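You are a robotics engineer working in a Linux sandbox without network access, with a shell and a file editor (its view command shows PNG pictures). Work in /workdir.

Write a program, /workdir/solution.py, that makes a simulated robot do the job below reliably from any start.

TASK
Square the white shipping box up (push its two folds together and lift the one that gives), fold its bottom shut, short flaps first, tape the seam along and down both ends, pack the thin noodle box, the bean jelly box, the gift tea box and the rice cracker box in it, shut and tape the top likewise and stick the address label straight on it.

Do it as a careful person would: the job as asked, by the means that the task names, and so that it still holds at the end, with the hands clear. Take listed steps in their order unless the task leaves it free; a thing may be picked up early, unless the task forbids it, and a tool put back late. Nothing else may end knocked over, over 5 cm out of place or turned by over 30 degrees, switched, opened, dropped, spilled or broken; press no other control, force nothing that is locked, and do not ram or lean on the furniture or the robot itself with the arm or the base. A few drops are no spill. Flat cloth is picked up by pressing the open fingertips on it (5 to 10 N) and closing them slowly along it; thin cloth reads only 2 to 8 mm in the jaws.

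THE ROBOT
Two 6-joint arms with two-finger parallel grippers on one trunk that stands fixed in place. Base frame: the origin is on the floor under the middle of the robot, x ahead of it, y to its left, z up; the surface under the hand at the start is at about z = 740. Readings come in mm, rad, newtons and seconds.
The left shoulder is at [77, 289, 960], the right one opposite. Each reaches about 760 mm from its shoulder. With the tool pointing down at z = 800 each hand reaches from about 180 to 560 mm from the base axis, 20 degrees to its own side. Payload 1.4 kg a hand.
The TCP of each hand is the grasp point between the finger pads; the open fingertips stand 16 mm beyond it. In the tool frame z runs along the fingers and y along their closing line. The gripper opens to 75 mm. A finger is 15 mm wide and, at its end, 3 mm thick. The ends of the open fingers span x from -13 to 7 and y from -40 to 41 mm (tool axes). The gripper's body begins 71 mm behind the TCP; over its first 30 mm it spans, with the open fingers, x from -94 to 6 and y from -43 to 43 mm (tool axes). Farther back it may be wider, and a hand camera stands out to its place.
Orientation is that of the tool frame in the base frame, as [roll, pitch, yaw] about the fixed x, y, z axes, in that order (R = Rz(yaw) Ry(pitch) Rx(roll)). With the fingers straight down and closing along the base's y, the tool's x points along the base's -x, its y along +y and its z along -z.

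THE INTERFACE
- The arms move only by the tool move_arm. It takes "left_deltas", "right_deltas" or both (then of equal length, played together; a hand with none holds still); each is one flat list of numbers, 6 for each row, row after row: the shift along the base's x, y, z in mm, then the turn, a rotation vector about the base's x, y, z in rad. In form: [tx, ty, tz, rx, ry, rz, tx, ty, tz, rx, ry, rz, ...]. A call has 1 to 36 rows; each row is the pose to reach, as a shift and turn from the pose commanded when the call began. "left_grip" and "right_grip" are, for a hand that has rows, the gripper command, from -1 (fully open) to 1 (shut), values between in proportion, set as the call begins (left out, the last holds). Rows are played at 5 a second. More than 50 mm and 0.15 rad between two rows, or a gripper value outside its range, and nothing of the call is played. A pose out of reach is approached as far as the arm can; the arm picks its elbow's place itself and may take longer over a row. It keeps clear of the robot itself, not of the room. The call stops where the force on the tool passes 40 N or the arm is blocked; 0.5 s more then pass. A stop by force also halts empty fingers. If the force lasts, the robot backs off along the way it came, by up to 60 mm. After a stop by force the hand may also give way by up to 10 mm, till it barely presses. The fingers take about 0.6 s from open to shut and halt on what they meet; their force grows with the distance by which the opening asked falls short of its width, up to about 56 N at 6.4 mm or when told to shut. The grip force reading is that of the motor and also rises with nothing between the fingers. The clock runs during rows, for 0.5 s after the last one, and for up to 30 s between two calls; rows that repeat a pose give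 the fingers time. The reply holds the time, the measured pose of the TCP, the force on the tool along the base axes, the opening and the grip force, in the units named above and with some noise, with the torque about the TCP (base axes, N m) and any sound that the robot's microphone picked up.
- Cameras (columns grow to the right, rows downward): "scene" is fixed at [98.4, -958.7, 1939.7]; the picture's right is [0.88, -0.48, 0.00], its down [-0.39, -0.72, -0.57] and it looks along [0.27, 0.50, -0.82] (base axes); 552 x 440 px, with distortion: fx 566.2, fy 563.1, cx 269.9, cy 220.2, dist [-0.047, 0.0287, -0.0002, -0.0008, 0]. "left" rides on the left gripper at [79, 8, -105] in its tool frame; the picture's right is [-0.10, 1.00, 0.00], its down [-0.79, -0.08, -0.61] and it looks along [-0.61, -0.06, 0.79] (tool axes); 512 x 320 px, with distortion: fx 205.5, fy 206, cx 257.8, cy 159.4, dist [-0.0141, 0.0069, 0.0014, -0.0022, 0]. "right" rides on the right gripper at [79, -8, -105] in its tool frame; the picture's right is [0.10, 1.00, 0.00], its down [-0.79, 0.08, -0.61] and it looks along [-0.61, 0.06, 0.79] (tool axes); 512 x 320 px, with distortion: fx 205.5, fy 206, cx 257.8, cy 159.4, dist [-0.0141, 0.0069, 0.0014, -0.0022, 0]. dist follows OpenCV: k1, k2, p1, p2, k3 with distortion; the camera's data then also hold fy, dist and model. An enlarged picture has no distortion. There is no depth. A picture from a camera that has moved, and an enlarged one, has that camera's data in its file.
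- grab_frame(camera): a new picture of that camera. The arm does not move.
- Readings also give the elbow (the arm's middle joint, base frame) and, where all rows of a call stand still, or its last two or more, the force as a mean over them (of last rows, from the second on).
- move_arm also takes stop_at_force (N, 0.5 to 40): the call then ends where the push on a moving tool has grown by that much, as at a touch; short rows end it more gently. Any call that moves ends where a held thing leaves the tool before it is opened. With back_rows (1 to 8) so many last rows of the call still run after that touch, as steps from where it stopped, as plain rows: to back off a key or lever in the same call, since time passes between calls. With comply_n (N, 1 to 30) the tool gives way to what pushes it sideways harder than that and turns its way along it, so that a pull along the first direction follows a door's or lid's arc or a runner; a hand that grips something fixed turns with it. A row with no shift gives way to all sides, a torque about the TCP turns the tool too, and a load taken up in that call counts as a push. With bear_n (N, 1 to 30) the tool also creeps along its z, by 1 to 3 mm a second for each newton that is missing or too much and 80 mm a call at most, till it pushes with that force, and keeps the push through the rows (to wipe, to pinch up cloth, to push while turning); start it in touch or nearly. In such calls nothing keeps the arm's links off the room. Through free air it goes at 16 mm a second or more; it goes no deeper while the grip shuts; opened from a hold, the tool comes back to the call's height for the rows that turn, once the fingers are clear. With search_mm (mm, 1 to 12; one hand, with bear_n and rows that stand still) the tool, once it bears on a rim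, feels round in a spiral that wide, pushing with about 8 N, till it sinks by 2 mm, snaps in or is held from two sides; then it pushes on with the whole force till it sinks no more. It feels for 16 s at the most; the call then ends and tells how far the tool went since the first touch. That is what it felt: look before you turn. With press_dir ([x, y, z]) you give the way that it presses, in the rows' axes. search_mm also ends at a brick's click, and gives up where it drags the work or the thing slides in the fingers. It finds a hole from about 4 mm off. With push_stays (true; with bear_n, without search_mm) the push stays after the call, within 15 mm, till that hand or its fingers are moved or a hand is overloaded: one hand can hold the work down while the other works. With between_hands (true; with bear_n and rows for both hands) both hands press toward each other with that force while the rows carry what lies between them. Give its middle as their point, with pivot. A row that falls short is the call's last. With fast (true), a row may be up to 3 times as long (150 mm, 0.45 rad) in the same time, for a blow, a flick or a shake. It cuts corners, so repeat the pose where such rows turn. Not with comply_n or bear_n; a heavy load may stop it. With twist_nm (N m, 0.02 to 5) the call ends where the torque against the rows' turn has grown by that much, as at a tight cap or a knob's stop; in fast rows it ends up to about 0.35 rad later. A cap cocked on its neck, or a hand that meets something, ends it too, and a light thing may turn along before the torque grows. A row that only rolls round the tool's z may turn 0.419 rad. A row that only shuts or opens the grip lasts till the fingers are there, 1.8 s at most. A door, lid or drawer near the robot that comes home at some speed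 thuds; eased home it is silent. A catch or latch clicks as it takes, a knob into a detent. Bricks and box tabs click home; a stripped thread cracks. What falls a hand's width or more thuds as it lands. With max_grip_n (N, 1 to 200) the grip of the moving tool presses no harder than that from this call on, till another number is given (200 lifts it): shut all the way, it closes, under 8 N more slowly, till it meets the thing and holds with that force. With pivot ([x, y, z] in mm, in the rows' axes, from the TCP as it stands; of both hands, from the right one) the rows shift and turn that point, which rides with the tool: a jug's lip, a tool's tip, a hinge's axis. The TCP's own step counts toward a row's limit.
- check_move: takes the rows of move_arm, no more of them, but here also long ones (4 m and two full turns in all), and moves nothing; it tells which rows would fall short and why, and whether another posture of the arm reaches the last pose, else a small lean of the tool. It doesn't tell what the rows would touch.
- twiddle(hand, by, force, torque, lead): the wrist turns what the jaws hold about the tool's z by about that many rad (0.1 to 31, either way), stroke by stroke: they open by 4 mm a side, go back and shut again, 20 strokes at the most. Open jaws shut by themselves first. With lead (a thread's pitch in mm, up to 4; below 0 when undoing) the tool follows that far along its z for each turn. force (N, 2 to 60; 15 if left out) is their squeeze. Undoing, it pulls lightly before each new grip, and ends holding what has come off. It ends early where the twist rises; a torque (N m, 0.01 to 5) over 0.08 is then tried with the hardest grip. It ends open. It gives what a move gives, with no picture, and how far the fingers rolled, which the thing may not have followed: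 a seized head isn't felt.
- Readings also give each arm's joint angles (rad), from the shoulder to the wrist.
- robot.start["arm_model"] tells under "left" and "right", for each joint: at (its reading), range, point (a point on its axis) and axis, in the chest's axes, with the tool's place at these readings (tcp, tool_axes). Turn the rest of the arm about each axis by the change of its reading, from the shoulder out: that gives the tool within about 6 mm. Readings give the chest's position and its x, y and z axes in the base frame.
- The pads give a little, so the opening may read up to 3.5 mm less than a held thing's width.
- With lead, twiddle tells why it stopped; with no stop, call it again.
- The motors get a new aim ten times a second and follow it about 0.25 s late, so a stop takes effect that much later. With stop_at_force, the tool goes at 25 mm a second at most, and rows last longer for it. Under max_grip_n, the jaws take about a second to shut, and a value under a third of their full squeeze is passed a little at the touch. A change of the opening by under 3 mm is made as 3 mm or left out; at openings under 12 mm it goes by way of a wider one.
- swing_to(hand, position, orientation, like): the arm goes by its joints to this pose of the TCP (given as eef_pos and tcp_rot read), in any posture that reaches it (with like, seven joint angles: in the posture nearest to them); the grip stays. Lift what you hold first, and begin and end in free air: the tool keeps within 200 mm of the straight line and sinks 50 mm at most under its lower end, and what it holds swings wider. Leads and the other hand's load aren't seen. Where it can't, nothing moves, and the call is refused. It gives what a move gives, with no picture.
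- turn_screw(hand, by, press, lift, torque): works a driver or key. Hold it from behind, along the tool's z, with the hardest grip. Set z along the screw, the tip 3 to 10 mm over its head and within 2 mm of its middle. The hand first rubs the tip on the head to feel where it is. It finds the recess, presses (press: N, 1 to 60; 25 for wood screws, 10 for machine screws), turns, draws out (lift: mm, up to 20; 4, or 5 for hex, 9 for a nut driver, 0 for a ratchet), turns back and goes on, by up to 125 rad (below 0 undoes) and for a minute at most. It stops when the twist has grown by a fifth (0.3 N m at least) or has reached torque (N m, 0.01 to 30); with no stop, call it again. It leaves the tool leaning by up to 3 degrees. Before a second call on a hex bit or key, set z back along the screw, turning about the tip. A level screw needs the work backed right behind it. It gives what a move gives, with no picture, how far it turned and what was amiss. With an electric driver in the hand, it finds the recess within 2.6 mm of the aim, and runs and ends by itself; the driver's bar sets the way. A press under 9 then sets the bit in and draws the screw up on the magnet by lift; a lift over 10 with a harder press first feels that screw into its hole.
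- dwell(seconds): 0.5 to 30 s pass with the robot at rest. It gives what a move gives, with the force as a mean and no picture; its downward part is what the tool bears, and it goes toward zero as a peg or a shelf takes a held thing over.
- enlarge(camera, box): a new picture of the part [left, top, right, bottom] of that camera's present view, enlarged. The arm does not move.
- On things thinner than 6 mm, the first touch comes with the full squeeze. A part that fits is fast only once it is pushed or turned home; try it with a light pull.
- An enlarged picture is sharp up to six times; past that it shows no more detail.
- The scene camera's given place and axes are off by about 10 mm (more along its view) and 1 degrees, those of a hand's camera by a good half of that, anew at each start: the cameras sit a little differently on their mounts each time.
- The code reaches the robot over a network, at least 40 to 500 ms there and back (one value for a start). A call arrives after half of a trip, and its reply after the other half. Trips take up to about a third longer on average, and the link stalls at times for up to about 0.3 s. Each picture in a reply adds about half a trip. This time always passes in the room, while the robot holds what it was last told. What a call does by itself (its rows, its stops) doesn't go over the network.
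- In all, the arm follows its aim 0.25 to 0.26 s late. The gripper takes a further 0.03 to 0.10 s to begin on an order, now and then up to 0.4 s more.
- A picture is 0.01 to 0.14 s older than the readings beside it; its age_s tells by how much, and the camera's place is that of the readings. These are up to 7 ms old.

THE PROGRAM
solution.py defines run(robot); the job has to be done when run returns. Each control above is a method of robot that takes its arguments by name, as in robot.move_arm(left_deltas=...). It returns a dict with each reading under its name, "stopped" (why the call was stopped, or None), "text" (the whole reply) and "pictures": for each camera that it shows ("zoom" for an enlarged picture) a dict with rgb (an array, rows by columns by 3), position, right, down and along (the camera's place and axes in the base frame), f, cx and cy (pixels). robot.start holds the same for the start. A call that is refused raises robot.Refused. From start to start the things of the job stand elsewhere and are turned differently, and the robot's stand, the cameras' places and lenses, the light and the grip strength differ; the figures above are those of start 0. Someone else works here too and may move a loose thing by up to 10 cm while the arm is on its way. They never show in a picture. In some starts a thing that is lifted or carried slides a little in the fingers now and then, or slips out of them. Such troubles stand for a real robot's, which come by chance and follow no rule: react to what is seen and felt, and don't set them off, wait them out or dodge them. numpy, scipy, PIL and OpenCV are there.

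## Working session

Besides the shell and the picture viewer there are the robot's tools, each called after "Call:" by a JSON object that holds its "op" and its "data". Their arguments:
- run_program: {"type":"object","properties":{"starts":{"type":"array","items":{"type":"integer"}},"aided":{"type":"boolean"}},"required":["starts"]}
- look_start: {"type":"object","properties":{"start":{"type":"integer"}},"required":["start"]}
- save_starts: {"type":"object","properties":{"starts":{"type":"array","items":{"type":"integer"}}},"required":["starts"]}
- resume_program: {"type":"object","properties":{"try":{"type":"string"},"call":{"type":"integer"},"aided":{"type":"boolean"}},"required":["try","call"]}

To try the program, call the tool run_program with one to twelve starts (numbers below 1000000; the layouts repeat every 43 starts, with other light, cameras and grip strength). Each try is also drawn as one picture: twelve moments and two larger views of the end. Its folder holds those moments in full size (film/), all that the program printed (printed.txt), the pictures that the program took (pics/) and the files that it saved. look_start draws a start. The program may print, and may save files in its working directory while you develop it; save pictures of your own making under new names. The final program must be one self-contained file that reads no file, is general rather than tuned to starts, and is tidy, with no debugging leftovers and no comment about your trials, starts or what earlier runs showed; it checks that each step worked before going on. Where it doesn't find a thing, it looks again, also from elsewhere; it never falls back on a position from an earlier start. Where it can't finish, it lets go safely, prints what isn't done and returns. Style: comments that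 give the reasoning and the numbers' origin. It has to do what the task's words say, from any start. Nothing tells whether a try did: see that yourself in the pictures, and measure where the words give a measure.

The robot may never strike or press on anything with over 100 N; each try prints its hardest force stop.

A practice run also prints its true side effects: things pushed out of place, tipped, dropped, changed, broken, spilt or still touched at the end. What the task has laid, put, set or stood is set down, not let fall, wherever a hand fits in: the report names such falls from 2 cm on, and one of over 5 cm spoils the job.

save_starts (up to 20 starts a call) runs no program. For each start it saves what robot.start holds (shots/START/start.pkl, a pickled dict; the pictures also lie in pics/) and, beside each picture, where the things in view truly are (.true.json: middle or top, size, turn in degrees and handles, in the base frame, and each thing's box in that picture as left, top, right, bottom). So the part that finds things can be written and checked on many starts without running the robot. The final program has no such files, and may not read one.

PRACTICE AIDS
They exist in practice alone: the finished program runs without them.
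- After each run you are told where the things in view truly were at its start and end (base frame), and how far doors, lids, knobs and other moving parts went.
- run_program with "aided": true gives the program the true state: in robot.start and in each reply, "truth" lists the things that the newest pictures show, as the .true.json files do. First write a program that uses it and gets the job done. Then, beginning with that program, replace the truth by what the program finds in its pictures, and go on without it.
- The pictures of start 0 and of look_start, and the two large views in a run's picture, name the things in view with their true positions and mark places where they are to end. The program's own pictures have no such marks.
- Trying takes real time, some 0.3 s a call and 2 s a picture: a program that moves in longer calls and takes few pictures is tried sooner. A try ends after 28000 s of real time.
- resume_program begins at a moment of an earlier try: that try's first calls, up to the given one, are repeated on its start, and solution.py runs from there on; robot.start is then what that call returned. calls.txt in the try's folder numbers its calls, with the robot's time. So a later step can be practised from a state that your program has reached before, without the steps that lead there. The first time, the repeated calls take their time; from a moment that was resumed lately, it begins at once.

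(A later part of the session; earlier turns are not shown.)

View /workdir/v/a.png

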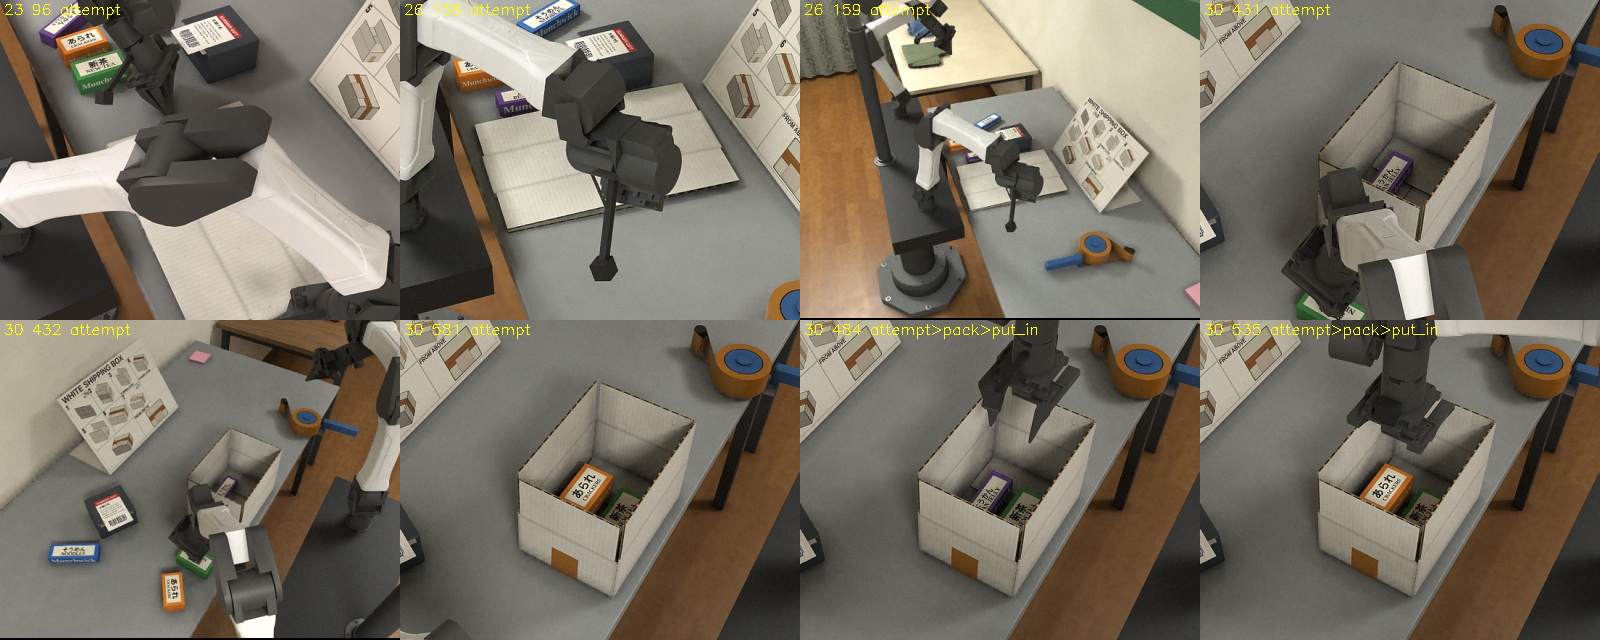

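```bash
cd /workdir && ls && wc -l src/*.py
```

```text
__pycache__
arms.py
build.py
cal0.pkl
cal1.pkl
cal7.pkl
calib.py
calib2.py
calib3.py
col.py
core_old.py
core_v1.py
d.sh
design.py
design2.py
dev.py
dev2.py
dry.py
dry2.py
dv.py
ed.py
edge.py
gr2.py
gun.py
gunreach.py
job.py
job2.py
kin.py
label_try.py
layouts.py
lg.sh
mkcal.py
mont.py
off.py
ofl.py
pack.py
pick.py
pics
r.sh
reach.py
rect.py
runs
shots
shut.py
solution.py
src
src_072
src_073
src_080
src_081
st.py
start0
surv.py
t1.py
t2.py
t3.py
t4.py
t5.py
t6.py
t7.py
t8.py
top.py
tum.py
v
wrap.py
   393 src/core.py
   422 src/steps1.py
   332 src/steps2.py
   376 src/steps3.py
   160 src/survey.py
   363 src/vision.py
  2046 total
```

```bash
cd /workdir && cat src/core.py
```

```text
import re
from itertools import cycle, product

import cv2
import numpy as np
from scipy.ndimage import gaussian_filter, map_coordinates
from scipy.optimize import least_squares
from scipy.spatial.transform import Rotation

HANDS = ('left', 'right')
X, Y, Z = np.eye(3)
TABLE = 740.0
TIP = 16.0                      # the fingertips stand this far beyond the TCP


class Trouble(Exception):
    """A step did not work and cannot be mended."""


def vec(*a):
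    return np.array(a, float)


def unit(v):
    v = np.asarray(v, float)
    return v / np.linalg.norm(v)


def cross(a, b):
    return np.array([a[1] * b[2] - a[2] * b[1], a[2] * b[0] - a[0] * b[2], a[0] * b[1] - a[1] * b[0]])


def sind(a):
    return np.sin(np.radians(a))


def cosd(a):
    return np.cos(np.radians(a))


def wrap(a, period=360.0):
    return (a + period / 2) % period - period / 2


def heading(v):
    return float(np.degrees(np.arctan2(v[1], v[0])))


def rot(axis, angle):
    """Rotation matrix about a unit axis, angle in rad."""
    x, y, z = axis
    c, s = np.cos(angle), np.sin(angle)
    k = 1 - c
    return np.array([[c + x * x * k, x * y * k - z * s, x * z * k + y * s],
                     [y * x * k + z * s, c + y * y * k, y * z * k - x * s],
                     [z * x * k - y * s, z * y * k + x * s, c + z * z * k]])


def turn(axis, degrees):
    return rot(axis, np.radians(degrees))


def expm(v):
    n = np.linalg.norm(v)
    return np.eye(3) if n < 1e-12 else rot(np.asarray(v) / n, n)


def logm(R):
    v = vec(R[2, 1] - R[1, 2], R[0, 2] - R[2, 0], R[1, 0] - R[0, 1]) / 2
    s, c = np.linalg.norm(v), (np.trace(R) - 1) / 2
    if c < -0.9:
        return Rotation.from_matrix(R).as_rotvec()
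    return v if s < 1e-9 else v * np.arctan2(s, c) / s


def tool(z, x=None, y=None):
    """Tool orientation with the fingers along z and its x (or y) as near to the given one as can be."""
    z = unit(z)
    x = cross(y, z) if x is None else np.asarray(x, float)
    x = unit(x - z * (x @ z))
    return np.c_[x, cross(z, x), z]


def by_tip(p, R):
    """TCP pose that puts the fingertips at p."""
    return np.asarray(p, float) - TIP * R[:, 2], R


def between(a, b, s):
    return a[0] + (b[0] - a[0]) * s, expm(s * logm(b[1] @ a[1].T)) @ a[1]


def beads(a, b, radius, step=12):
    """Balls (x, y, z, radius) in a row from a to b."""
    n = max(1, int(np.linalg.norm(np.subtract(b, a)) / step))
    return [(*p, radius) for p in np.linspace(a, b, n + 1)]


# ---------------------------------------------------------------- the arms

# The hand as balls in tool axes, measured in pictures of it: one finger with its pad at y = 0, and the rest.
FINGER = np.array([ball for z, back, thick in ((14, -5, 3), (5, -13, 6), (-8, -22, 11), (-22, -33, 15), (-36, -50, 20),
                                               (-50, -93, 25), (-62, -93, 25))
                   for y in {1.5, thick - 1.5} for ball in beads((back, y, z), (4, y, z), 1.5)])
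PALM = np.array([ball for y in (-33, -11, 11, 33) for ball in beads((-88, y, -76), (-2, y, -76), 9)])
MOTOR = np.array(beads((-44, 0, -105), (-44, 0, -172), 29))
STALK = np.array(beads((-10, 0, -120), (75, 0, -120), 5) + [(84, 0, -120, 17)])
WRIST = vec(-44, 0, -166)                               # where the last two joints' axes meet


def hand_parts(pose, gap):
    finger = FINGER + [0, gap / 2, 0, 0]
    return [np.c_[pose[0] + part[:, :3] @ pose[1].T, part[:, 3]] for part in (finger, finger * [1, -1, 1, 1], PALM, MOTOR, STALK)]


class Arm:
    """Kinematics of one arm: as the motors read it, and as it truly stands."""
    JOINTS = [0, 1, 3, 4, 5, 6]                         # the third reading is a fixed dummy
    MASS = (1.24, 0.85, 0.46, 0.35, 0.7)                # kg, upper arm to gripper: rough, they only scale the sag
    SAG = np.radians([0, 0.045, 0.03, 0.42, 0.7, 0])    # rad per N m of gravity, measured with the hand cameras

    STIFF = vec(80, 80, 80, 12, 12, 12)                 # N m per rad by which a joint lags its command

    def __init__(self, model, chest):
        self.at = np.array(model['at'])[self.JOINTS]
        self.range = np.array(model['range'])[self.JOINTS]
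        self.range[2, 0] = 0.36                         # the elbow, 1 mm short of the full stretch
        self.point = np.array(model['point'])[self.JOINTS] + chest
        self.axis = np.array([unit(a) for a in np.array(model['axis'])[self.JOINTS]])
        self.tcp = np.array(model['tcp']) + chest
        self.axes = Rotation.from_matrix(np.array(model['tool_axes']).T).as_matrix()
        self.base = self.point[0]
        # Joint zeros (6, rad), tilt (2, rad) and shift (3, mm) of the foot, shift (3, mm) and turn (3, rad) of the camera.
        self.error = np.zeros(17)
        self.load = (0.0, np.zeros(3))                  # weight (N) and centre (tool axes) of what the hand holds
        self.works_at = TIP * Z                         # the point (tool axes) with which the hand pushes

    def chain(self, q):
        """TCP, tool axes, and each joint's point and axis for these joint angles."""
        R, t, points, axes = np.eye(3), np.zeros(3), [], []
        for p, a, d in zip(self.point, self.axis, q - self.at):
            points.append(R @ p + t)
            axes.append(R @ a)
            step = rot(a, d)
            t = t + R @ (p - step @ p)
            R = R @ step
        return R @ self.tcp + t, R @ self.axes, np.array(points), np.array(axes)

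    def sag(self, q):
        p, R, points, axes = self.chain(q)
        centres = np.vstack([(points[1:5] + points[2:6]) / 2, p + R @ vec(-40, 0, -100)])
        out = np.zeros(6)
        for i in range(1, 5):
            moment = (centres[i - 1:] - points[i]).T @ self.MASS[i - 1:]
            moment += (p + R @ self.load[1] - points[i]) * self.load[0] / 9.81
            out[i] = self.SAG[i] * (axes[i] @ cross(moment, -Z)) * 9.81e-3
        return out

    def command(self, q, push):
        """The pose to command so that the soft joints stand at q while they bear the load and push with this force."""
        p, R, points, axes = self.chain(q)
        torque = (np.cross(axes, p + R @ self.works_at - points) @ push
                  + np.cross(axes, p + R @ self.load[1] - points) @ Z * self.load[0]) / 1000
        return self.chain(np.clip(q + torque / self.STIFF, self.range[:, 0] + 0.004, self.range[:, 1] - 0.004))[:2]

    def foot(self, error):
        R = expm(vec(error[6], error[7], 0))
        return self.base - R @ self.base + error[8:11], R

    def true_pose(self, q, error=None, sag=None):
        error = self.error if error is None else error
        p, R = self.chain(q + error[:6] + (self.sag(q) if sag is None else sag))[:2]
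        t, F = self.foot(error)
        return F @ p + t, F @ R

    def parts(self, q, gap):
        """The hand's parts, the wrist, the forearm and the upper arm as they truly stand, each as balls."""
        p, R, points, axes = self.chain(q + self.error[:6] + self.sag(q))
        wrist = p + R @ WRIST
        out = axes[4] * np.sign(axes[4] @ (points[4] - wrist))
        links = [beads(wrist + 25 * out, wrist + 52 * out, 32) + beads(wrist + 45 * out, points[3], 35),
                 beads(points[3], points[2], 38, 25), beads(points[2], points[1], 42, 25)]
        t, F = self.foot(self.error)
        return [np.c_[part[:, :3] @ F.T + t, part[:, 3]] for part in hand_parts((p, R), gap) + [np.array(k) for k in links]]

    def off_plate(self, q, gap):
        """How far the hand and the forearm stay from the plate that carries the arms."""
        x, y, z, radius = np.vstack(self.parts(q, gap)[:7]).T
        return (np.maximum.reduce([x - 170, np.abs(y) - 440, z - 890]) - radius).min()

    def solve(self, pose, q, steps=40):
        """Joint angles for a pose as the motors would read it, and by how much they miss it (mm)."""
        q = np.array(q, float)
        for _ in range(steps):
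            p, R, points, axes = self.chain(q)
            miss = np.r_[pose[0] - p, 200 * logm(pose[1] @ R.T)]        # a rad counts as 200 mm, the hand's length
            if miss @ miss < 0.01:
                break
            J = np.vstack([np.cross(axes, p - points).T, 200 * axes.T])
            step = np.linalg.solve(J.T @ J + 30 * np.eye(6), J.T @ miss)
            if q[2] + step[2] < self.range[2, 0]:                       # stretched out: the other joints do their best
                J[:, 2] = 0
                step = np.linalg.solve(J.T @ J + 30 * np.eye(6), J.T @ miss)
                step[2] = self.range[2, 0] - q[2]
            step *= min(1.0, 0.5 / np.abs(step).max())
            new = np.clip(q + step, self.range[:, 0] - 0.3, self.range[:, 1] + 0.3)
            if np.abs(new - q).max() < 1e-4:
                break
            q = new
        return q, float(np.linalg.norm(miss))

    def readings_for(self, pose, q):
        """Joint readings at which the tool truly has this pose, and the room left (rad; below 0: out of reach)."""
        t, F = self.foot(self.error)
        true, miss = self.solve((F.T @ (pose[0] - t), F.T @ pose[1]), q + self.error[:6])
        q = true - self.error[:6] - self.sag(true)
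        room = min((q - self.range[:, 0]).min(), (self.range[:, 1] - q).min())
        return q, room if miss < 1 else min(room, -miss / 200)

    def posture(self, pose):
        """As readings_for, starting from an elbow-up posture that faces the pose."""
        wrist = pose[0] + pose[1] @ WRIST
        swing = np.radians(heading(wrist - self.base)) * self.axis[0, 2]
        return self.readings_for(pose, vec(swing, 0.5, 1.3, 0.7, 1.57, 0))


class Robot:
    """Moves the hands in true coordinates, and keeps track of what they were told."""

    def __init__(self, robot):
        self.robot = robot
        self.now = dict(robot.start)
        self.arm = {h: Arm(robot.start['arm_model'][h], np.array(robot.start['chest position'])) for h in HANDS}
        self.aim = {h: self.joints(h) for h in HANDS}            # commanded joint angles
        self.told = {h: self.read_pose(h) for h in HANDS}        # commanded pose, in the motors' terms
        self.push = {h: np.zeros(3) for h in HANDS}              # commanded push
        self.unsure = set()                                      # the hands whose commanded pose is known only roughly

    def call(self, name, **args):
        try:
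            reply = getattr(self.robot, name)(**args)
        except self.robot.Refused as refusal:
            raise Trouble(str(refusal)) from None
        self.now.update(reply)
        return reply

    def joints(self, h):
        return np.array(self.now[h + '_joint angles'])[Arm.JOINTS]

    def read_pose(self, h):
        return np.array(self.now[h + '_eef_pos']), Rotation.from_euler('xyz', self.now[h + '_tcp_rot']).as_matrix()

    def pose(self, h):
        """Where the TCP truly is."""
        return self.arm[h].true_pose(self.joints(h))

    def goal(self, h):
        """Where the TCP would truly be if it followed its command."""
        return self.arm[h].true_pose(self.aim[h])

    def tip(self, h):
        p, R = self.pose(h)
        return p + TIP * R[:, 2]

    def gap(self, h):
        return self.now[h + '_finger_gap']

    def force(self, h):
        return np.array(self.now[h + '_ft_force'])

    def play(self, tracks, grip=None, **options):
        """Plays rows of (joint readings, push)."""
        rows = [{h: self.told[h] for h in tracks}]
        for k in range(max(len(t) for t in tracks.values())):
            step = {h: (rows[-1][h], self.arm[h].command(*t[min(k, len(t) - 1)])) for h, t in tracks.items()}
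            parts = 1 + int(max(max(np.linalg.norm(a[0] - b[0]) / 48, np.linalg.norm(logm(a[1] @ b[1].T)) / 0.145)
                                for a, b in step.values()))         # a row may be 50 mm and 0.15 rad long
            rows += [{h: between(a, b, (i + 1) / parts) for h, (a, b) in step.items()} for i in range(parts)]
        options.update({h + '_grip': float(value) for h, value in (grip or {}).items()})
        rows, near_misses = rows[1:], 0
        while rows:
            deltas = {h + '_deltas': [float(x) for row in rows[:36] for x in np.r_[row[h][0] - p, logm(row[h][1] @ R.T)]]
                      for h in tracks for p, R in [self.told[h]]}
            reply = self.call('move_arm', **deltas, **options)
            short = re.search(r'out of reach.*?row (\d+).*?short by ([\d.]+) mm and ([\d.]+) rad', reply['text'])
            played = int(short[1]) if short else len(rows[:36])
            self.told.update(rows[played - 1])
            rows = rows[played:]
            if reply['stopped']:                                    # makes the measured pose the commanded one, for both hands
                self.told = {h: self.read_pose(h) for h in HANDS}
                self.break_off(HANDS, reply['stopped'])
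            if short:                                               # ends the call; a near miss does no harm
                self.unsure.update(tracks)
                near_misses += 1
                if float(short[2]) > 8 or float(short[3]) > 0.08 or near_misses > 4:
                    self.break_off(tracks, short[0])
        for h, t in tracks.items():
            self.aim[h], self.push[h] = t[-1]

    def break_off(self, hands, why):
        for h in hands:
            self.aim[h], self.push[h] = self.joints(h), np.zeros(3)
        self.unsure.update(hands)
        raise Trouble(why)

    def make_sure(self, h):
        """In free air: rows count from the commanded pose, so after a broken-off call this sets it outright."""
        if h in self.unsure:
            p, R = self.told[h]
            self.call('swing_to', hand=h, position=p.tolist(), orientation=Rotation.from_matrix(R).as_euler('xyz').tolist(),
                      like=np.insert(self.aim[h], 2, 0).tolist())
            self.unsure.remove(h)

    def reach(self, h, pose, q=None):
        """Joint readings for a pose, near q if given. A joint may fall 0.06 rad short of what is asked."""
        q, room = self.arm[h].posture(pose) if q is None else self.arm[h].readings_for(pose, q)
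        if room < -0.06:
            raise Trouble(f'the {h} hand cannot reach {np.round(pose[0])} ({room:.2f}, {np.round(q, 2).tolist()})')
        return np.clip(q, self.arm[h].range[:, 0] + 0.004, self.arm[h].range[:, 1] - 0.004)

    def room(self, h, poses, gap=0.0):
        """The least room (rad) that the joints have along these poses; 50 mm to the robot's plate count as a rad."""
        arm, q, least = self.arm[h], None, 1.0
        for pose in poses:
            q, room = arm.posture(pose) if q is None else arm.readings_for(pose, q)
            least = min(least, room, arm.off_plate(q, gap) / 50)
            if least < -0.3:
                break
        return least

    def choose(self, h, way, options, enough=0.15):
        """The first of the options for which the poses way(*option) are well in reach, else the one nearest to it."""
        best = None
        for option in options:
            room = self.room(h, way(*option))
            if room >= enough:
                return option
            if best is None or room > best[0]:
                best = room, option
        return best[1]

    def move(self, left=None, right=None, speed=150, spin=0.6, hold=0, grip=None, **options):
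        """Straight lines through poses (place, axes and, if given, a push in N), both hands in step.

        speed is in mm/s and spin in rad/s; a push changes by 12 N a second at most."""
        ways = {h: w if isinstance(w, list) else [w] for h, w in zip(HANDS, (left, right)) if w is not None}
        legs = max(len(w) for w in ways.values())
        for h, w in ways.items():
            w = [(*pose, np.zeros(3))[:3] for pose in w]
            ways[h] = [(*self.goal(h), self.push[h])] + w + [w[-1]] * (legs - len(w))
        tracks = {h: [(self.aim[h], self.push[h])] for h in ways}
        for k in range(legs):
            time = max(max(np.linalg.norm(w[k + 1][0] - w[k][0]) / speed + np.linalg.norm(w[k + 1][2] - w[k][2]) / 12,
                           np.linalg.norm(logm(w[k + 1][1] @ w[k][1].T)) / spin) for w in ways.values())
            n = max(1, int(np.ceil(time * 5 - 0.05)))               # five rows a second
            for h, w in ways.items():
                for s in np.arange(1, n + 1) / n:
                    q = self.reach(h, between(w[k], w[k + 1], s), tracks[h][-1][0])
                    tracks[h].append((q, w[k][2] + (w[k + 1][2] - w[k][2]) * s))
        self.play({h: t[1:] + t[-1:] * hold for h, t in tracks.items()}, grip, **options)

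    def swing(self, left=None, right=None, speed=220, spin=0.7, hold=0, grip=None):
        """Goes to a pose, or to joint angles, by the joints, which gets round the wrist's limits."""
        tracks = {}
        for h, pose in zip(HANDS, (left, right)):
            if pose is None:
                continue
            arm, start, n = self.arm[h], self.aim[h], 4
            end = self.reach(h, pose) if isinstance(pose, tuple) else pose
            while True:
                rows = [arm.chain(start + (end - start) * i / n)[:2] for i in range(n + 1)]
                load = 5 * max(max(np.linalg.norm(a[0] - b[0]) / speed, np.linalg.norm(logm(a[1] @ b[1].T)) / spin)
                               for a, b in zip(rows, rows[1:]))
                if load <= 1:
                    break
                n = int(n * load) + 1
            tracks[h] = [(start + (end - start) * min(1, (i + 1) / n), np.zeros(3)) for i in range(n + hold)]
        self.play(tracks, grip)

    def settle(self, left=None, right=None, within=1.2, tries=3):
        """In free air: makes up for the joints' friction, which leaves the tool some mm short of its command."""
        want = {h: self.reach(h, p, self.aim[h]) for h, p in zip(HANDS, (left, right)) if p is not None}
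        for _ in range(tries):
            miss = {h: np.linalg.norm(self.arm[h].true_pose(q)[0] - self.pose(h)[0]) for h, q in want.items()}
            if max(miss.values()) > 22:                             # far more than friction and a load explain
                raise Trouble('something is in the way of a hand')
            tracks = {h: [(self.aim[h] + np.clip(q - self.joints(h), -0.03, 0.03), np.zeros(3))] for h, q in want.items() if miss[h] > within}
            if not tracks:
                break
            self.play(tracks)

    def grip(self, h, value, rows=4, **options):
        self.play({h: [(self.aim[h], self.push[h])] * rows}, {h: value}, **options)
```

```bash
cd /workdir && cat src/survey.py && cat src/vision.py | head -200
```

```text
from vision import *

# ---------------------------------------------------------------- the job

# Joint angles (degrees) at which a hand is out of the other's way and its camera shows the working place.
WATCH = {'left': (-15, -20, 95, 70, 70, -45), 'right': (-55, 10, 85, 70, 45, -100)}
# Postures, all 120 mm or more over the table, that turn every joint widely and between them show the whole table.
TOUR = {'left': [(-65, 5, 115, 45, 40, -100), (10, 25, 145, -60, 55, -80), (10, 10, 115, -10, 45, -85), (5, -20, 150, 10, 90, -45),
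                 (40, 0, 125, 40, 130, -100), (25, 20, 95, 55, 120, -70), (10, 50, 25, 70, 85, -60), (10, 50, 60, 70, 50, -20),
                 (10, 5, 135, 15, 35, 70), (10, 15, 120, 70, 70, 15), (-50, 30, 105, 75, 55, -35), (5, 20, 110, 75, 40, -95)],
        'right': [(-35, 15, 160, -65, 70, -70), (-35, 0, 160, -50, 55, -70), (-15, 45, 80, 40, 145, -90), (-15, 15, 100, 60, 130, -95),
                  (50, 20, 120, 70, 110, -15), (55, 35, 100, 35, 145, -100), (50, -5, 150, -10, 135, 90), (30, 35, 75, 75, 105, 90),
                  (-50, 20, 130, 75, 45, 65), (-30, 30, 100, 65, 50, 95), (-20, 15, 130, 65, 35, -55), (-45, 45, 70, 60, 35, -95)]}

# Further postures from which to look for a thing that the hands at rest do not see.
ASIDE = {'left': [(10, -15, 85, 65, 100, -50), (10, 25, 60, 70, 70, -20)], 'right': [(-25, -10, 75, 65, 80, -85), (-45, 30, 50, 70, 100, 0)]}


class Block:
    """Something box-shaped on the table. u is its long axis, v = z x u."""

    def __init__(self, pose, size, floor=0.0):
        self.pose, self.c, self.yaw, self.size = vec(*pose[:3]), vec(pose[0], pose[1], TABLE + floor), pose[2], vec(*size)
        self.u, self.v = turn(Z, self.yaw).T[:2]

    def at(self, along, across=0.0, up=0.0):
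        """A point measured from the middle of the top."""
        return self.c + along * self.u + across * self.v + (self.size[2] + up) * Z

    def distance(self, points):
        d = np.abs((points - self.c) @ np.c_[self.u, self.v, Z]) - self.size * [0.5, 0.5, 1]
        return np.linalg.norm(np.maximum(d, 0), axis=-1) + np.minimum(d.max(-1), 0)

    def outline(self):
        s = np.linspace(-0.5, 0.5, 11)
        rim = np.array([(a, b) for a in s for b in s if max(abs(a), abs(b)) == 0.5]) * self.size[:2]
        return self.c + rim @ np.array([self.u, self.v])


class Survey(Robot):
    def __init__(self, robot):
        super().__init__(robot)
        self.box = None
        self.held = {}                  # for a hand that carries something: its name, and how to put it back
        self.slant = None               # while the left hand holds the label: the angle of the fingers to it
        self.lost = None                # what has slipped out of a hand and is still to be found
        self.fallen = set()             # what has slipped out at any time, and so may lie otherwise than at the start

    def look(self, *hands):
        views = []
        for h in hands or HANDS:
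            picture = self.call('grab_frame', camera=h)['pictures'][h]
            views.append(View(picture, h, self.arm, {k: self.joints(k) for k in HANDS}, {k: self.gap(k) for k in HANDS}))
        return views

    def rest(self, *hands):
        hands = hands or HANDS
        self.swing(**{h: np.radians(WATCH[h]) for h in hands}, hold=1, grip={h: 1 for h in hands})
        for h in hands:
            self.make_sure(h)

    def tour(self):
        views = []
        for h in HANDS:
            for posture in TOUR[h]:
                self.swing(**{h: np.radians(posture)}, hold=2)
                views += self.look(h)
            self.rest(h)
        return views

    def survey(self):
        """Calibrates the arms on the flat carton and finds everything on the table."""
        self.rest()
        for _ in range(3):                      # again if the carton was moved meanwhile
            views = self.look()
            wide = lambda view: search(FLAT, [view], grid((420, -180), 260, 14), range(-135, -44, 6), slack=9)
            first = max((best_match(FLAT, [view], wide(view), **UNCALIBRATED) for view in views), key=lambda m: m.score)
            views += self.tour()
            pose, agreed = calibrate(self.arm, views, first.pose[:3])
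            if all(sum(view.hand == h for view in agreed) >= 8 for h in HANDS):
                break
        else:
            raise Trouble('the flat carton is not to be seen')
        self.take_stock(pose, views)

    def take_stock(self, flat, views):
        self.flat = flat
        self.edge = table_edge(views, flat)
        self.gun = self.home = self.find_gun(views)
        self.label = self.find_label(views)
        self.goods = {name: self.find_item(name, views) for name in GOODS}

    def find(self, what, finder, views, good=0.5):
        """The match that finder(views) gives; where it is not sure, the hands look from elsewhere."""
        for more in (self.look, self.look_aside, None):
            match = finder(views)
            self.note('   find', what, match and (match.pose[:4], match.hits, int(match.seen), round(match.score)))  #dev
            if match and match.hits >= 20 and match.share >= good:
                return match
            if more:
                self.rest()
                views = more()
        raise Trouble(f'{what} is not to be seen')

    def look_aside(self):
        views = self.look()
        for h in HANDS:
            for posture in ASIDE[h]:
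                self.swing(**{h: np.radians(posture)}, hold=2)
                views += self.look(h)
            self.rest(h)
        return views

    def find_flat(self, views):
        return self.find('the flat carton', lambda views: around(FLAT, views, self.flat, 0.75), views, 0.65).pose[:3]

    def find_gun(self, views, near=None):
        yaws, left = (range(0, 360, 8), self.station[1] + 150) if 'gun' in self.fallen else (range(-60, 91, 8), -330)
        anywhere = lambda views: locate(GUN, views, 40, yaws, reach=125, allowed=lambda p: p[1] < left)
        return self.find('the tape gun', lambda views: (near is not None and nearby(GUN, views, near, 0.55)) or anywhere(views), views).pose[:3]

    def find_label(self, views, near=None):
        anywhere = lambda views: locate(LABEL, views, 75, range(-60, 61, 8), RED, 70, lambda p: p[0] > 380 and -250 < p[1] < 330)
        return self.find('the label', lambda views: (near is not None and nearby(LABEL, views, near, 0.55)) or anywhere(views), views).pose[:3]

    def match_item(self, name, views, near=None):
        shapes = [Item(name, on_side) for on_side in {False, name in self.fallen}]
        outside = lambda p: p[0] > self.edge and p[1] > -330 and (not self.box or self.box.distance(vec(p[0], p[1], TABLE)) > 0)
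        matches = [] if near is None else [nearby(shape, views, near, 0.55) for shape in shapes]
        if not any(matches):
            matches = [locate(shape, views, shape.size[2] / 2, range(0, 180, 12), allowed=outside) for shape in shapes]
        return max(filter(None, matches), key=lambda match: match.score, default=None)

    def find_item(self, name, views, near=None):
        match = self.find('the ' + name, lambda views: self.match_item(name, views, near), views)
        return Block(match.pose, match.shape.size)

    def check_goods(self, views):
        """Follows the goods that these views show. Returns whether someone has moved one."""
        before = dict(self.goods)
        for name, item in before.items():
            match = self.match_item(name, views, item.pose)
            if match and match.hits >= 20 and match.share >= 0.55:
                self.goods[name] = Block(match.pose, match.shape.size)
        moved = [(name, item.pose, self.goods[name].pose) for name, item in before.items() if np.linalg.norm(self.goods[name].c - item.c) > 6]  #dev
        if moved: self.note('   MOVED', moved)  #dev
        return any(np.linalg.norm(self.goods[name].c - item.c) > 10 for name, item in before.items())

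    def find_box(self, *states):
        """Finds the carton, and returns which of these states it is in."""
        def finder(views):
            near = [nearby(state, views, self.box.pose, 0.42, state.shears) for state in states]
            if not any(near) or max(match.score for match in near if match) < 35:
                near = [around(state, views, self.box.pose, 0.42, state.shears) for state in states]
            return max(filter(None, near), key=lambda match: match.score)

        self.note('box', truth=True)  #dev
        match = self.find('the carton', finder, self.look(), 0.3)            # half-folded flaps hide many of its edges
        self.box, self.shear = Block(match.pose, match.shape.size), match.pose[3]
        return match.shape
from core import *


# ---------------------------------------------------------------- seeing

def colour(hue, width=22.0):
    """A channel that is high where a picture has a strong colour of this hue (degrees)."""
    def channel(rgb):
        r, g, b = np.moveaxis(rgb / (rgb.max(2, keepdims=True) + 15), 2, 0)
        x, y = r - (g + b) / 2, 0.866 * (g - b)
        ahead, beside = x * cosd(hue) + y * sind(hue), y * cosd(hue) - x * sind(hue)
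        return np.maximum(ahead - 0.4 * np.abs(beside) / np.tan(np.radians(width)), 0)
    return channel


def white(rgb):
    """Brightness on a log scale, so that an edge is as strong in any exposure."""
    return np.log(rgb.min(2) + 25)


def dark(rgb):
    return -np.log(rgb.max(2) + 25)


RED, BROWN, GREEN, BLUE, PURPLE = colour(0, 14), colour(28, 16), colour(120, 30), colour(215), colour(272)


class View:
    """A hand camera's picture without its distortion, and where it was truly taken."""

    def __init__(self, picture, hand, arms, joints, gaps):
        self.hand, self.arms, self.joints, self.gaps = hand, arms, joints, gaps
        self.focus, self.centre = vec(picture['f'], picture.get('fy', picture['f'])), vec(picture['cx'], picture['cy'])
        lens = np.array([[self.focus[0], 0, self.centre[0]], [0, self.focus[1], self.centre[1]], [0, 0, 1]])
        flat = lambda image: cv2.undistort(image.astype(np.float32), lens, np.array(picture.get('dist', np.zeros(5)), float))
        self.covered = flat(np.ones(picture['rgb'].shape[:2])) > 0.99
        rgb = cv2.GaussianBlur(flat(picture['rgb']), (0, 0), 0.7)
        grey = rgb[(rgb.min(2) > 0.7 * rgb.max(2)) & (rgb.min(2) > 70)].sum(0) + 1      # table, card and walls
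        self.rgb = (rgb * grey.mean() / grey).astype(np.float32)
        p, R = arms[hand].chain(joints[hand])[:2]
        axes = Rotation.from_matrix(np.c_[picture['right'], picture['down'], picture['along']]).as_matrix()
        self.mount = R.T @ (picture['position'] - p), R.T @ axes
        self.sag = arms[hand].sag(joints[hand])
        self.images = {}
        self.update()

    def image(self, channel):
        if channel not in self.images:
            self.images[channel] = np.float32(channel(self.rgb))
        return self.images[channel]

    def camera(self, error):
        p, R = self.arms[self.hand].true_pose(self.joints[self.hand], error, self.sag)
        return p + R @ (self.mount[0] + self.mount[1] @ error[11:14]), R @ self.mount[1] @ expm(error[14:17])

    def update(self):
        """Takes over the arms' present calibration, and masks out what the robot hides."""
        self.place, self.axes = self.camera(self.arms[self.hand].error)
        hidden = np.uint8(~self.covered)
        for h, arm in self.arms.items():
            for part in arm.parts(self.joints[h], self.gaps[h])[:3 if h == self.hand else None]:
                rim = (part[:, None, :3] + (part[:, 3:, None] + 5) * np.vstack([self.axes.T, -self.axes.T])).reshape(-1, 3)
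                rim = rim[(rim - self.place) @ self.axes[:, 2] > 15]
                if len(rim) > 2:
                    cv2.fillConvexPoly(hidden, cv2.convexHull(np.int32(self.project(rim).clip(-4000, 4000))), 1)
        hidden[[0, -1]] = hidden[:, [0, -1]] = 1
        self.clear = cv2.dilate(hidden, np.ones((5, 5))) == 0

    def project(self, points, camera=None):
        place, axes = camera or (self.place, self.axes)
        local = (points - place) @ axes
        return local[..., :2] / np.maximum(local[..., 2:], 1) * self.focus + self.centre

    def on_level(self, pixels, height):
        """The points at this height that these pixels show."""
        rays = np.c_[(pixels - self.centre) / self.focus, np.ones(len(pixels))] @ self.axes.T
        return self.place + rays * (height - self.place[2]) / np.minimum(rays[:, 2:], -1e-3)

    def index(self, pixels):
        rows, columns = self.clear.shape
        return np.clip(pixels[..., 1] + 0.5, 0, rows - 1).astype(int), np.clip(pixels[..., 0] + 0.5, 0, columns - 1).astype(int)

    def detail(self, p):
        """How well the view shows the surroundings of a place on the table."""
        points = p + np.array([(a, b, 0) for a in (-50, 0, 50) for b in (-50, 0, 50)])
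        sight = p - self.place
        shown = self.clear[self.index(self.project(points))].mean() * (sight @ self.axes[:, 2] > 30)
        return shown ** 2 * abs(sight[2]) / np.linalg.norm(sight) ** 3

    def sample(self, channel, points):
        """The channel's value at these points; nan where the view does not show them."""
        at = self.index(self.project(points))
        return np.where(self.clear[at], self.image(channel)[at], np.nan)

    def edge_distances(self, channel):
        """For each of 16 directions, the distance (px) to the nearest edge that rises that way."""
        dx, dy = (cv2.Sobel(cv2.GaussianBlur(self.image(channel), (0, 0), 0.7), cv2.CV_32F, *d) for d in ((1, 0), (0, 1)))
        edges = (cv2.Canny(np.int16(1000 * dx), np.int16(1000 * dy), 130, 200, L2gradient=True) > 0) & self.clear
        angle = np.degrees(np.arctan2(dy, dx))
        return np.array([cv2.distanceTransform(np.uint8(~(edges & (np.abs(wrap(angle - 22.5 * k)) < 20))), cv2.DIST_L2, 3)
                         for k in range(16)]).clip(0, 99)

    def outline(self, points, along, inward, faces):
        """Where a shape's edge points lie in the picture, their normals there, and which of them can be seen."""
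        pixels = self.project(points)
        step = self.project(points + along) - pixels
        length = np.linalg.norm(step, axis=-1, keepdims=True) + 1e-9
        normal = step[..., ::-1] * [-1, 1] / length
        normal *= np.where(((self.project(points + inward) - pixels) * normal).sum(-1, keepdims=True) < 0, -1, 1)
        sight = self.place - points
        a, b = ((sight * face).sum(-1) > 0 for face in faces)
        seen = (a ^ b) & (sight @ self.axes[:, 2] < -25) & self.clear[self.index(pixels)]
        return pixels, normal, seen

    def edges_near(self, shape, pose, reach):
        """The strongest edge within `reach` px of each of the shape's points: which points, where, normals, strengths, how many are in view."""
        pixels, normal, seen = self.outline(*shape.at(pose))
        steps = np.arange(-reach - 1, reach + 1.01, 0.5)
        lines = pixels[:, None] + steps[:, None] * normal[:, None]
        beside = normal[:, None, ::-1] * [1.5, -1.5]
        image = self.image(shape.channel)
        profile = sum(map_coordinates(image, np.moveaxis(lines + k * beside, 2, 0)[::-1], order=1, mode='nearest') for k in (-1, 0, 1)) / 3
        rise = (profile[:, 2:] - profile[:, :-2]) * self.clear[self.index(lines[:, 1:-1])]
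        peak = (rise[:, 1:-1] >= rise[:, :-2]) & (rise[:, 1:-1] > rise[:, 2:])
        best = np.argmax(peak * rise[:, 1:-1] * np.exp(-(steps[2:-2] / reach) ** 2), 1) + 1
        a, b, c = (rise[np.arange(len(best)), best + k] for k in (-1, 0, 1))
        offset = steps[best + 1] + 0.25 * np.clip((a - c) / np.minimum(a - 2 * b + c, -1e-9), -2, 2)
        found = np.flatnonzero(seen & (b > 0.025) & (b >= np.maximum(a, c)))
        return found, (pixels + offset[:, None] * normal)[found], normal[found], b[found], seen.sum()


class Shape:
    """A thing's edges as points in its own frame, whose origin lies `floor` mm over the table.

    An edge is (start, end, normal of one face, normal of the other, direction into the thing). It is seen where
    just one of the faces looks at the camera, and there the channel rises into the thing."""
    wide_shears = (0,)

    def __init__(self, channel, edges, step, leans=1, floor=0.0):
        self.channel, self.leans, self.floor, rows = channel, leans, floor, []
        for a, b, *directions in np.array(edges, float):
            n = max(1, round(np.linalg.norm(b - a) / step))
            rows += [(a + (b - a) * (k + 0.5) / n, unit(b - a), *directions) for k in range(n)]
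        self.rows = np.array(rows).transpose(1, 0, 2)

    def at(self, pose):
        """pose: x, y, yaw and, if given, shear, height, roll and pitch (mm, degrees)."""
        x, y, yaw, shear, height, roll, pitch = np.r_[pose, np.zeros(7 - len(pose))]
        frame = np.eye(3)
        frame[[0, self.leans], self.leans] = sind(shear), cosd(shear)
        frame = turn(Z, yaw) @ turn(X, roll) @ turn(Y, pitch) @ frame
        points, along, inward = self.rows[[0, 1, 4]] @ frame.T
        return points + vec(x, y, TABLE + self.floor + height), along, inward, self.rows[2:4] @ np.linalg.inv(frame)


def cuboid(size, foot=(0, 0, 0)):
    """The edges of a cuboid whose underside's middle is at `foot`."""
    half, edges = vec(*size) / 2, []
    middle = vec(*foot) + half * Z
    for along, first, second in ((X, Y, Z), (Y, Z, X), (Z, X, Y)):
        for a in (first, -first):
            for b in (second, -second):
                edges.append((middle + (a + b - along) * half, middle + (a + b + along) * half, a, b, -(a + b)))
    return edges


def border(*corners):
    """The edges of a level patch along these corners, which go round it counterclockwise."""
    corners = np.array(corners, float)
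    return [(a, b, Z, -Z, unit(cross(Z, b - a))) for a, b in zip(corners, corners[1:])]


def search(shape, views, places, yaws, slack=5.0, shears=(0,)):
    """The poses of the grid that lay the shape's edges on those of the pictures best, within `slack` px; the best first."""
    places = np.c_[places, np.zeros(len(places))]
    turns = [(yaw, shear) for yaw in yaws for shear in shears]
    scores = np.zeros((len(turns), len(places)))
    for view in views:
        distances = view.edge_distances(shape.channel)
        for score, turned in zip(scores, turns):
            points, *rest = shape.at((0, 0, *turned))
            pixels, normal, seen = view.outline(points + places[:, None], *rest)
            direction = np.rint(np.arctan2(normal[..., 1], normal[..., 0]) * 8 / np.pi).astype(int) % 16
            match = np.maximum(1 - (distances[(direction, *view.index(pixels))] / slack) ** 2, 0)
            score += (seen * (match - 0.3)).sum(1)              # 0.3: what a wrong pose finds by chance
    best = []
    for k in np.argsort(-scores, axis=None)[:400]:
        pose = np.r_[places[k % len(places), :2], turns[k // len(places)]]
        if len(best) < 4 and all(np.abs(pose - other).max() > 17 for other in best):
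            best.append(pose)
    return best


def grid(centre, reach, step):
    steps = np.arange(-(reach // step), reach // step + 1) * step
    return np.array([(centre[0] + a, centre[1] + b) for a in steps for b in steps if np.hypot(a, b) <= reach + step / 2])


class Match:
    """A shape's pose, refined on the pictures. spread: how far each of the pose's numbers may plausibly be off."""
```

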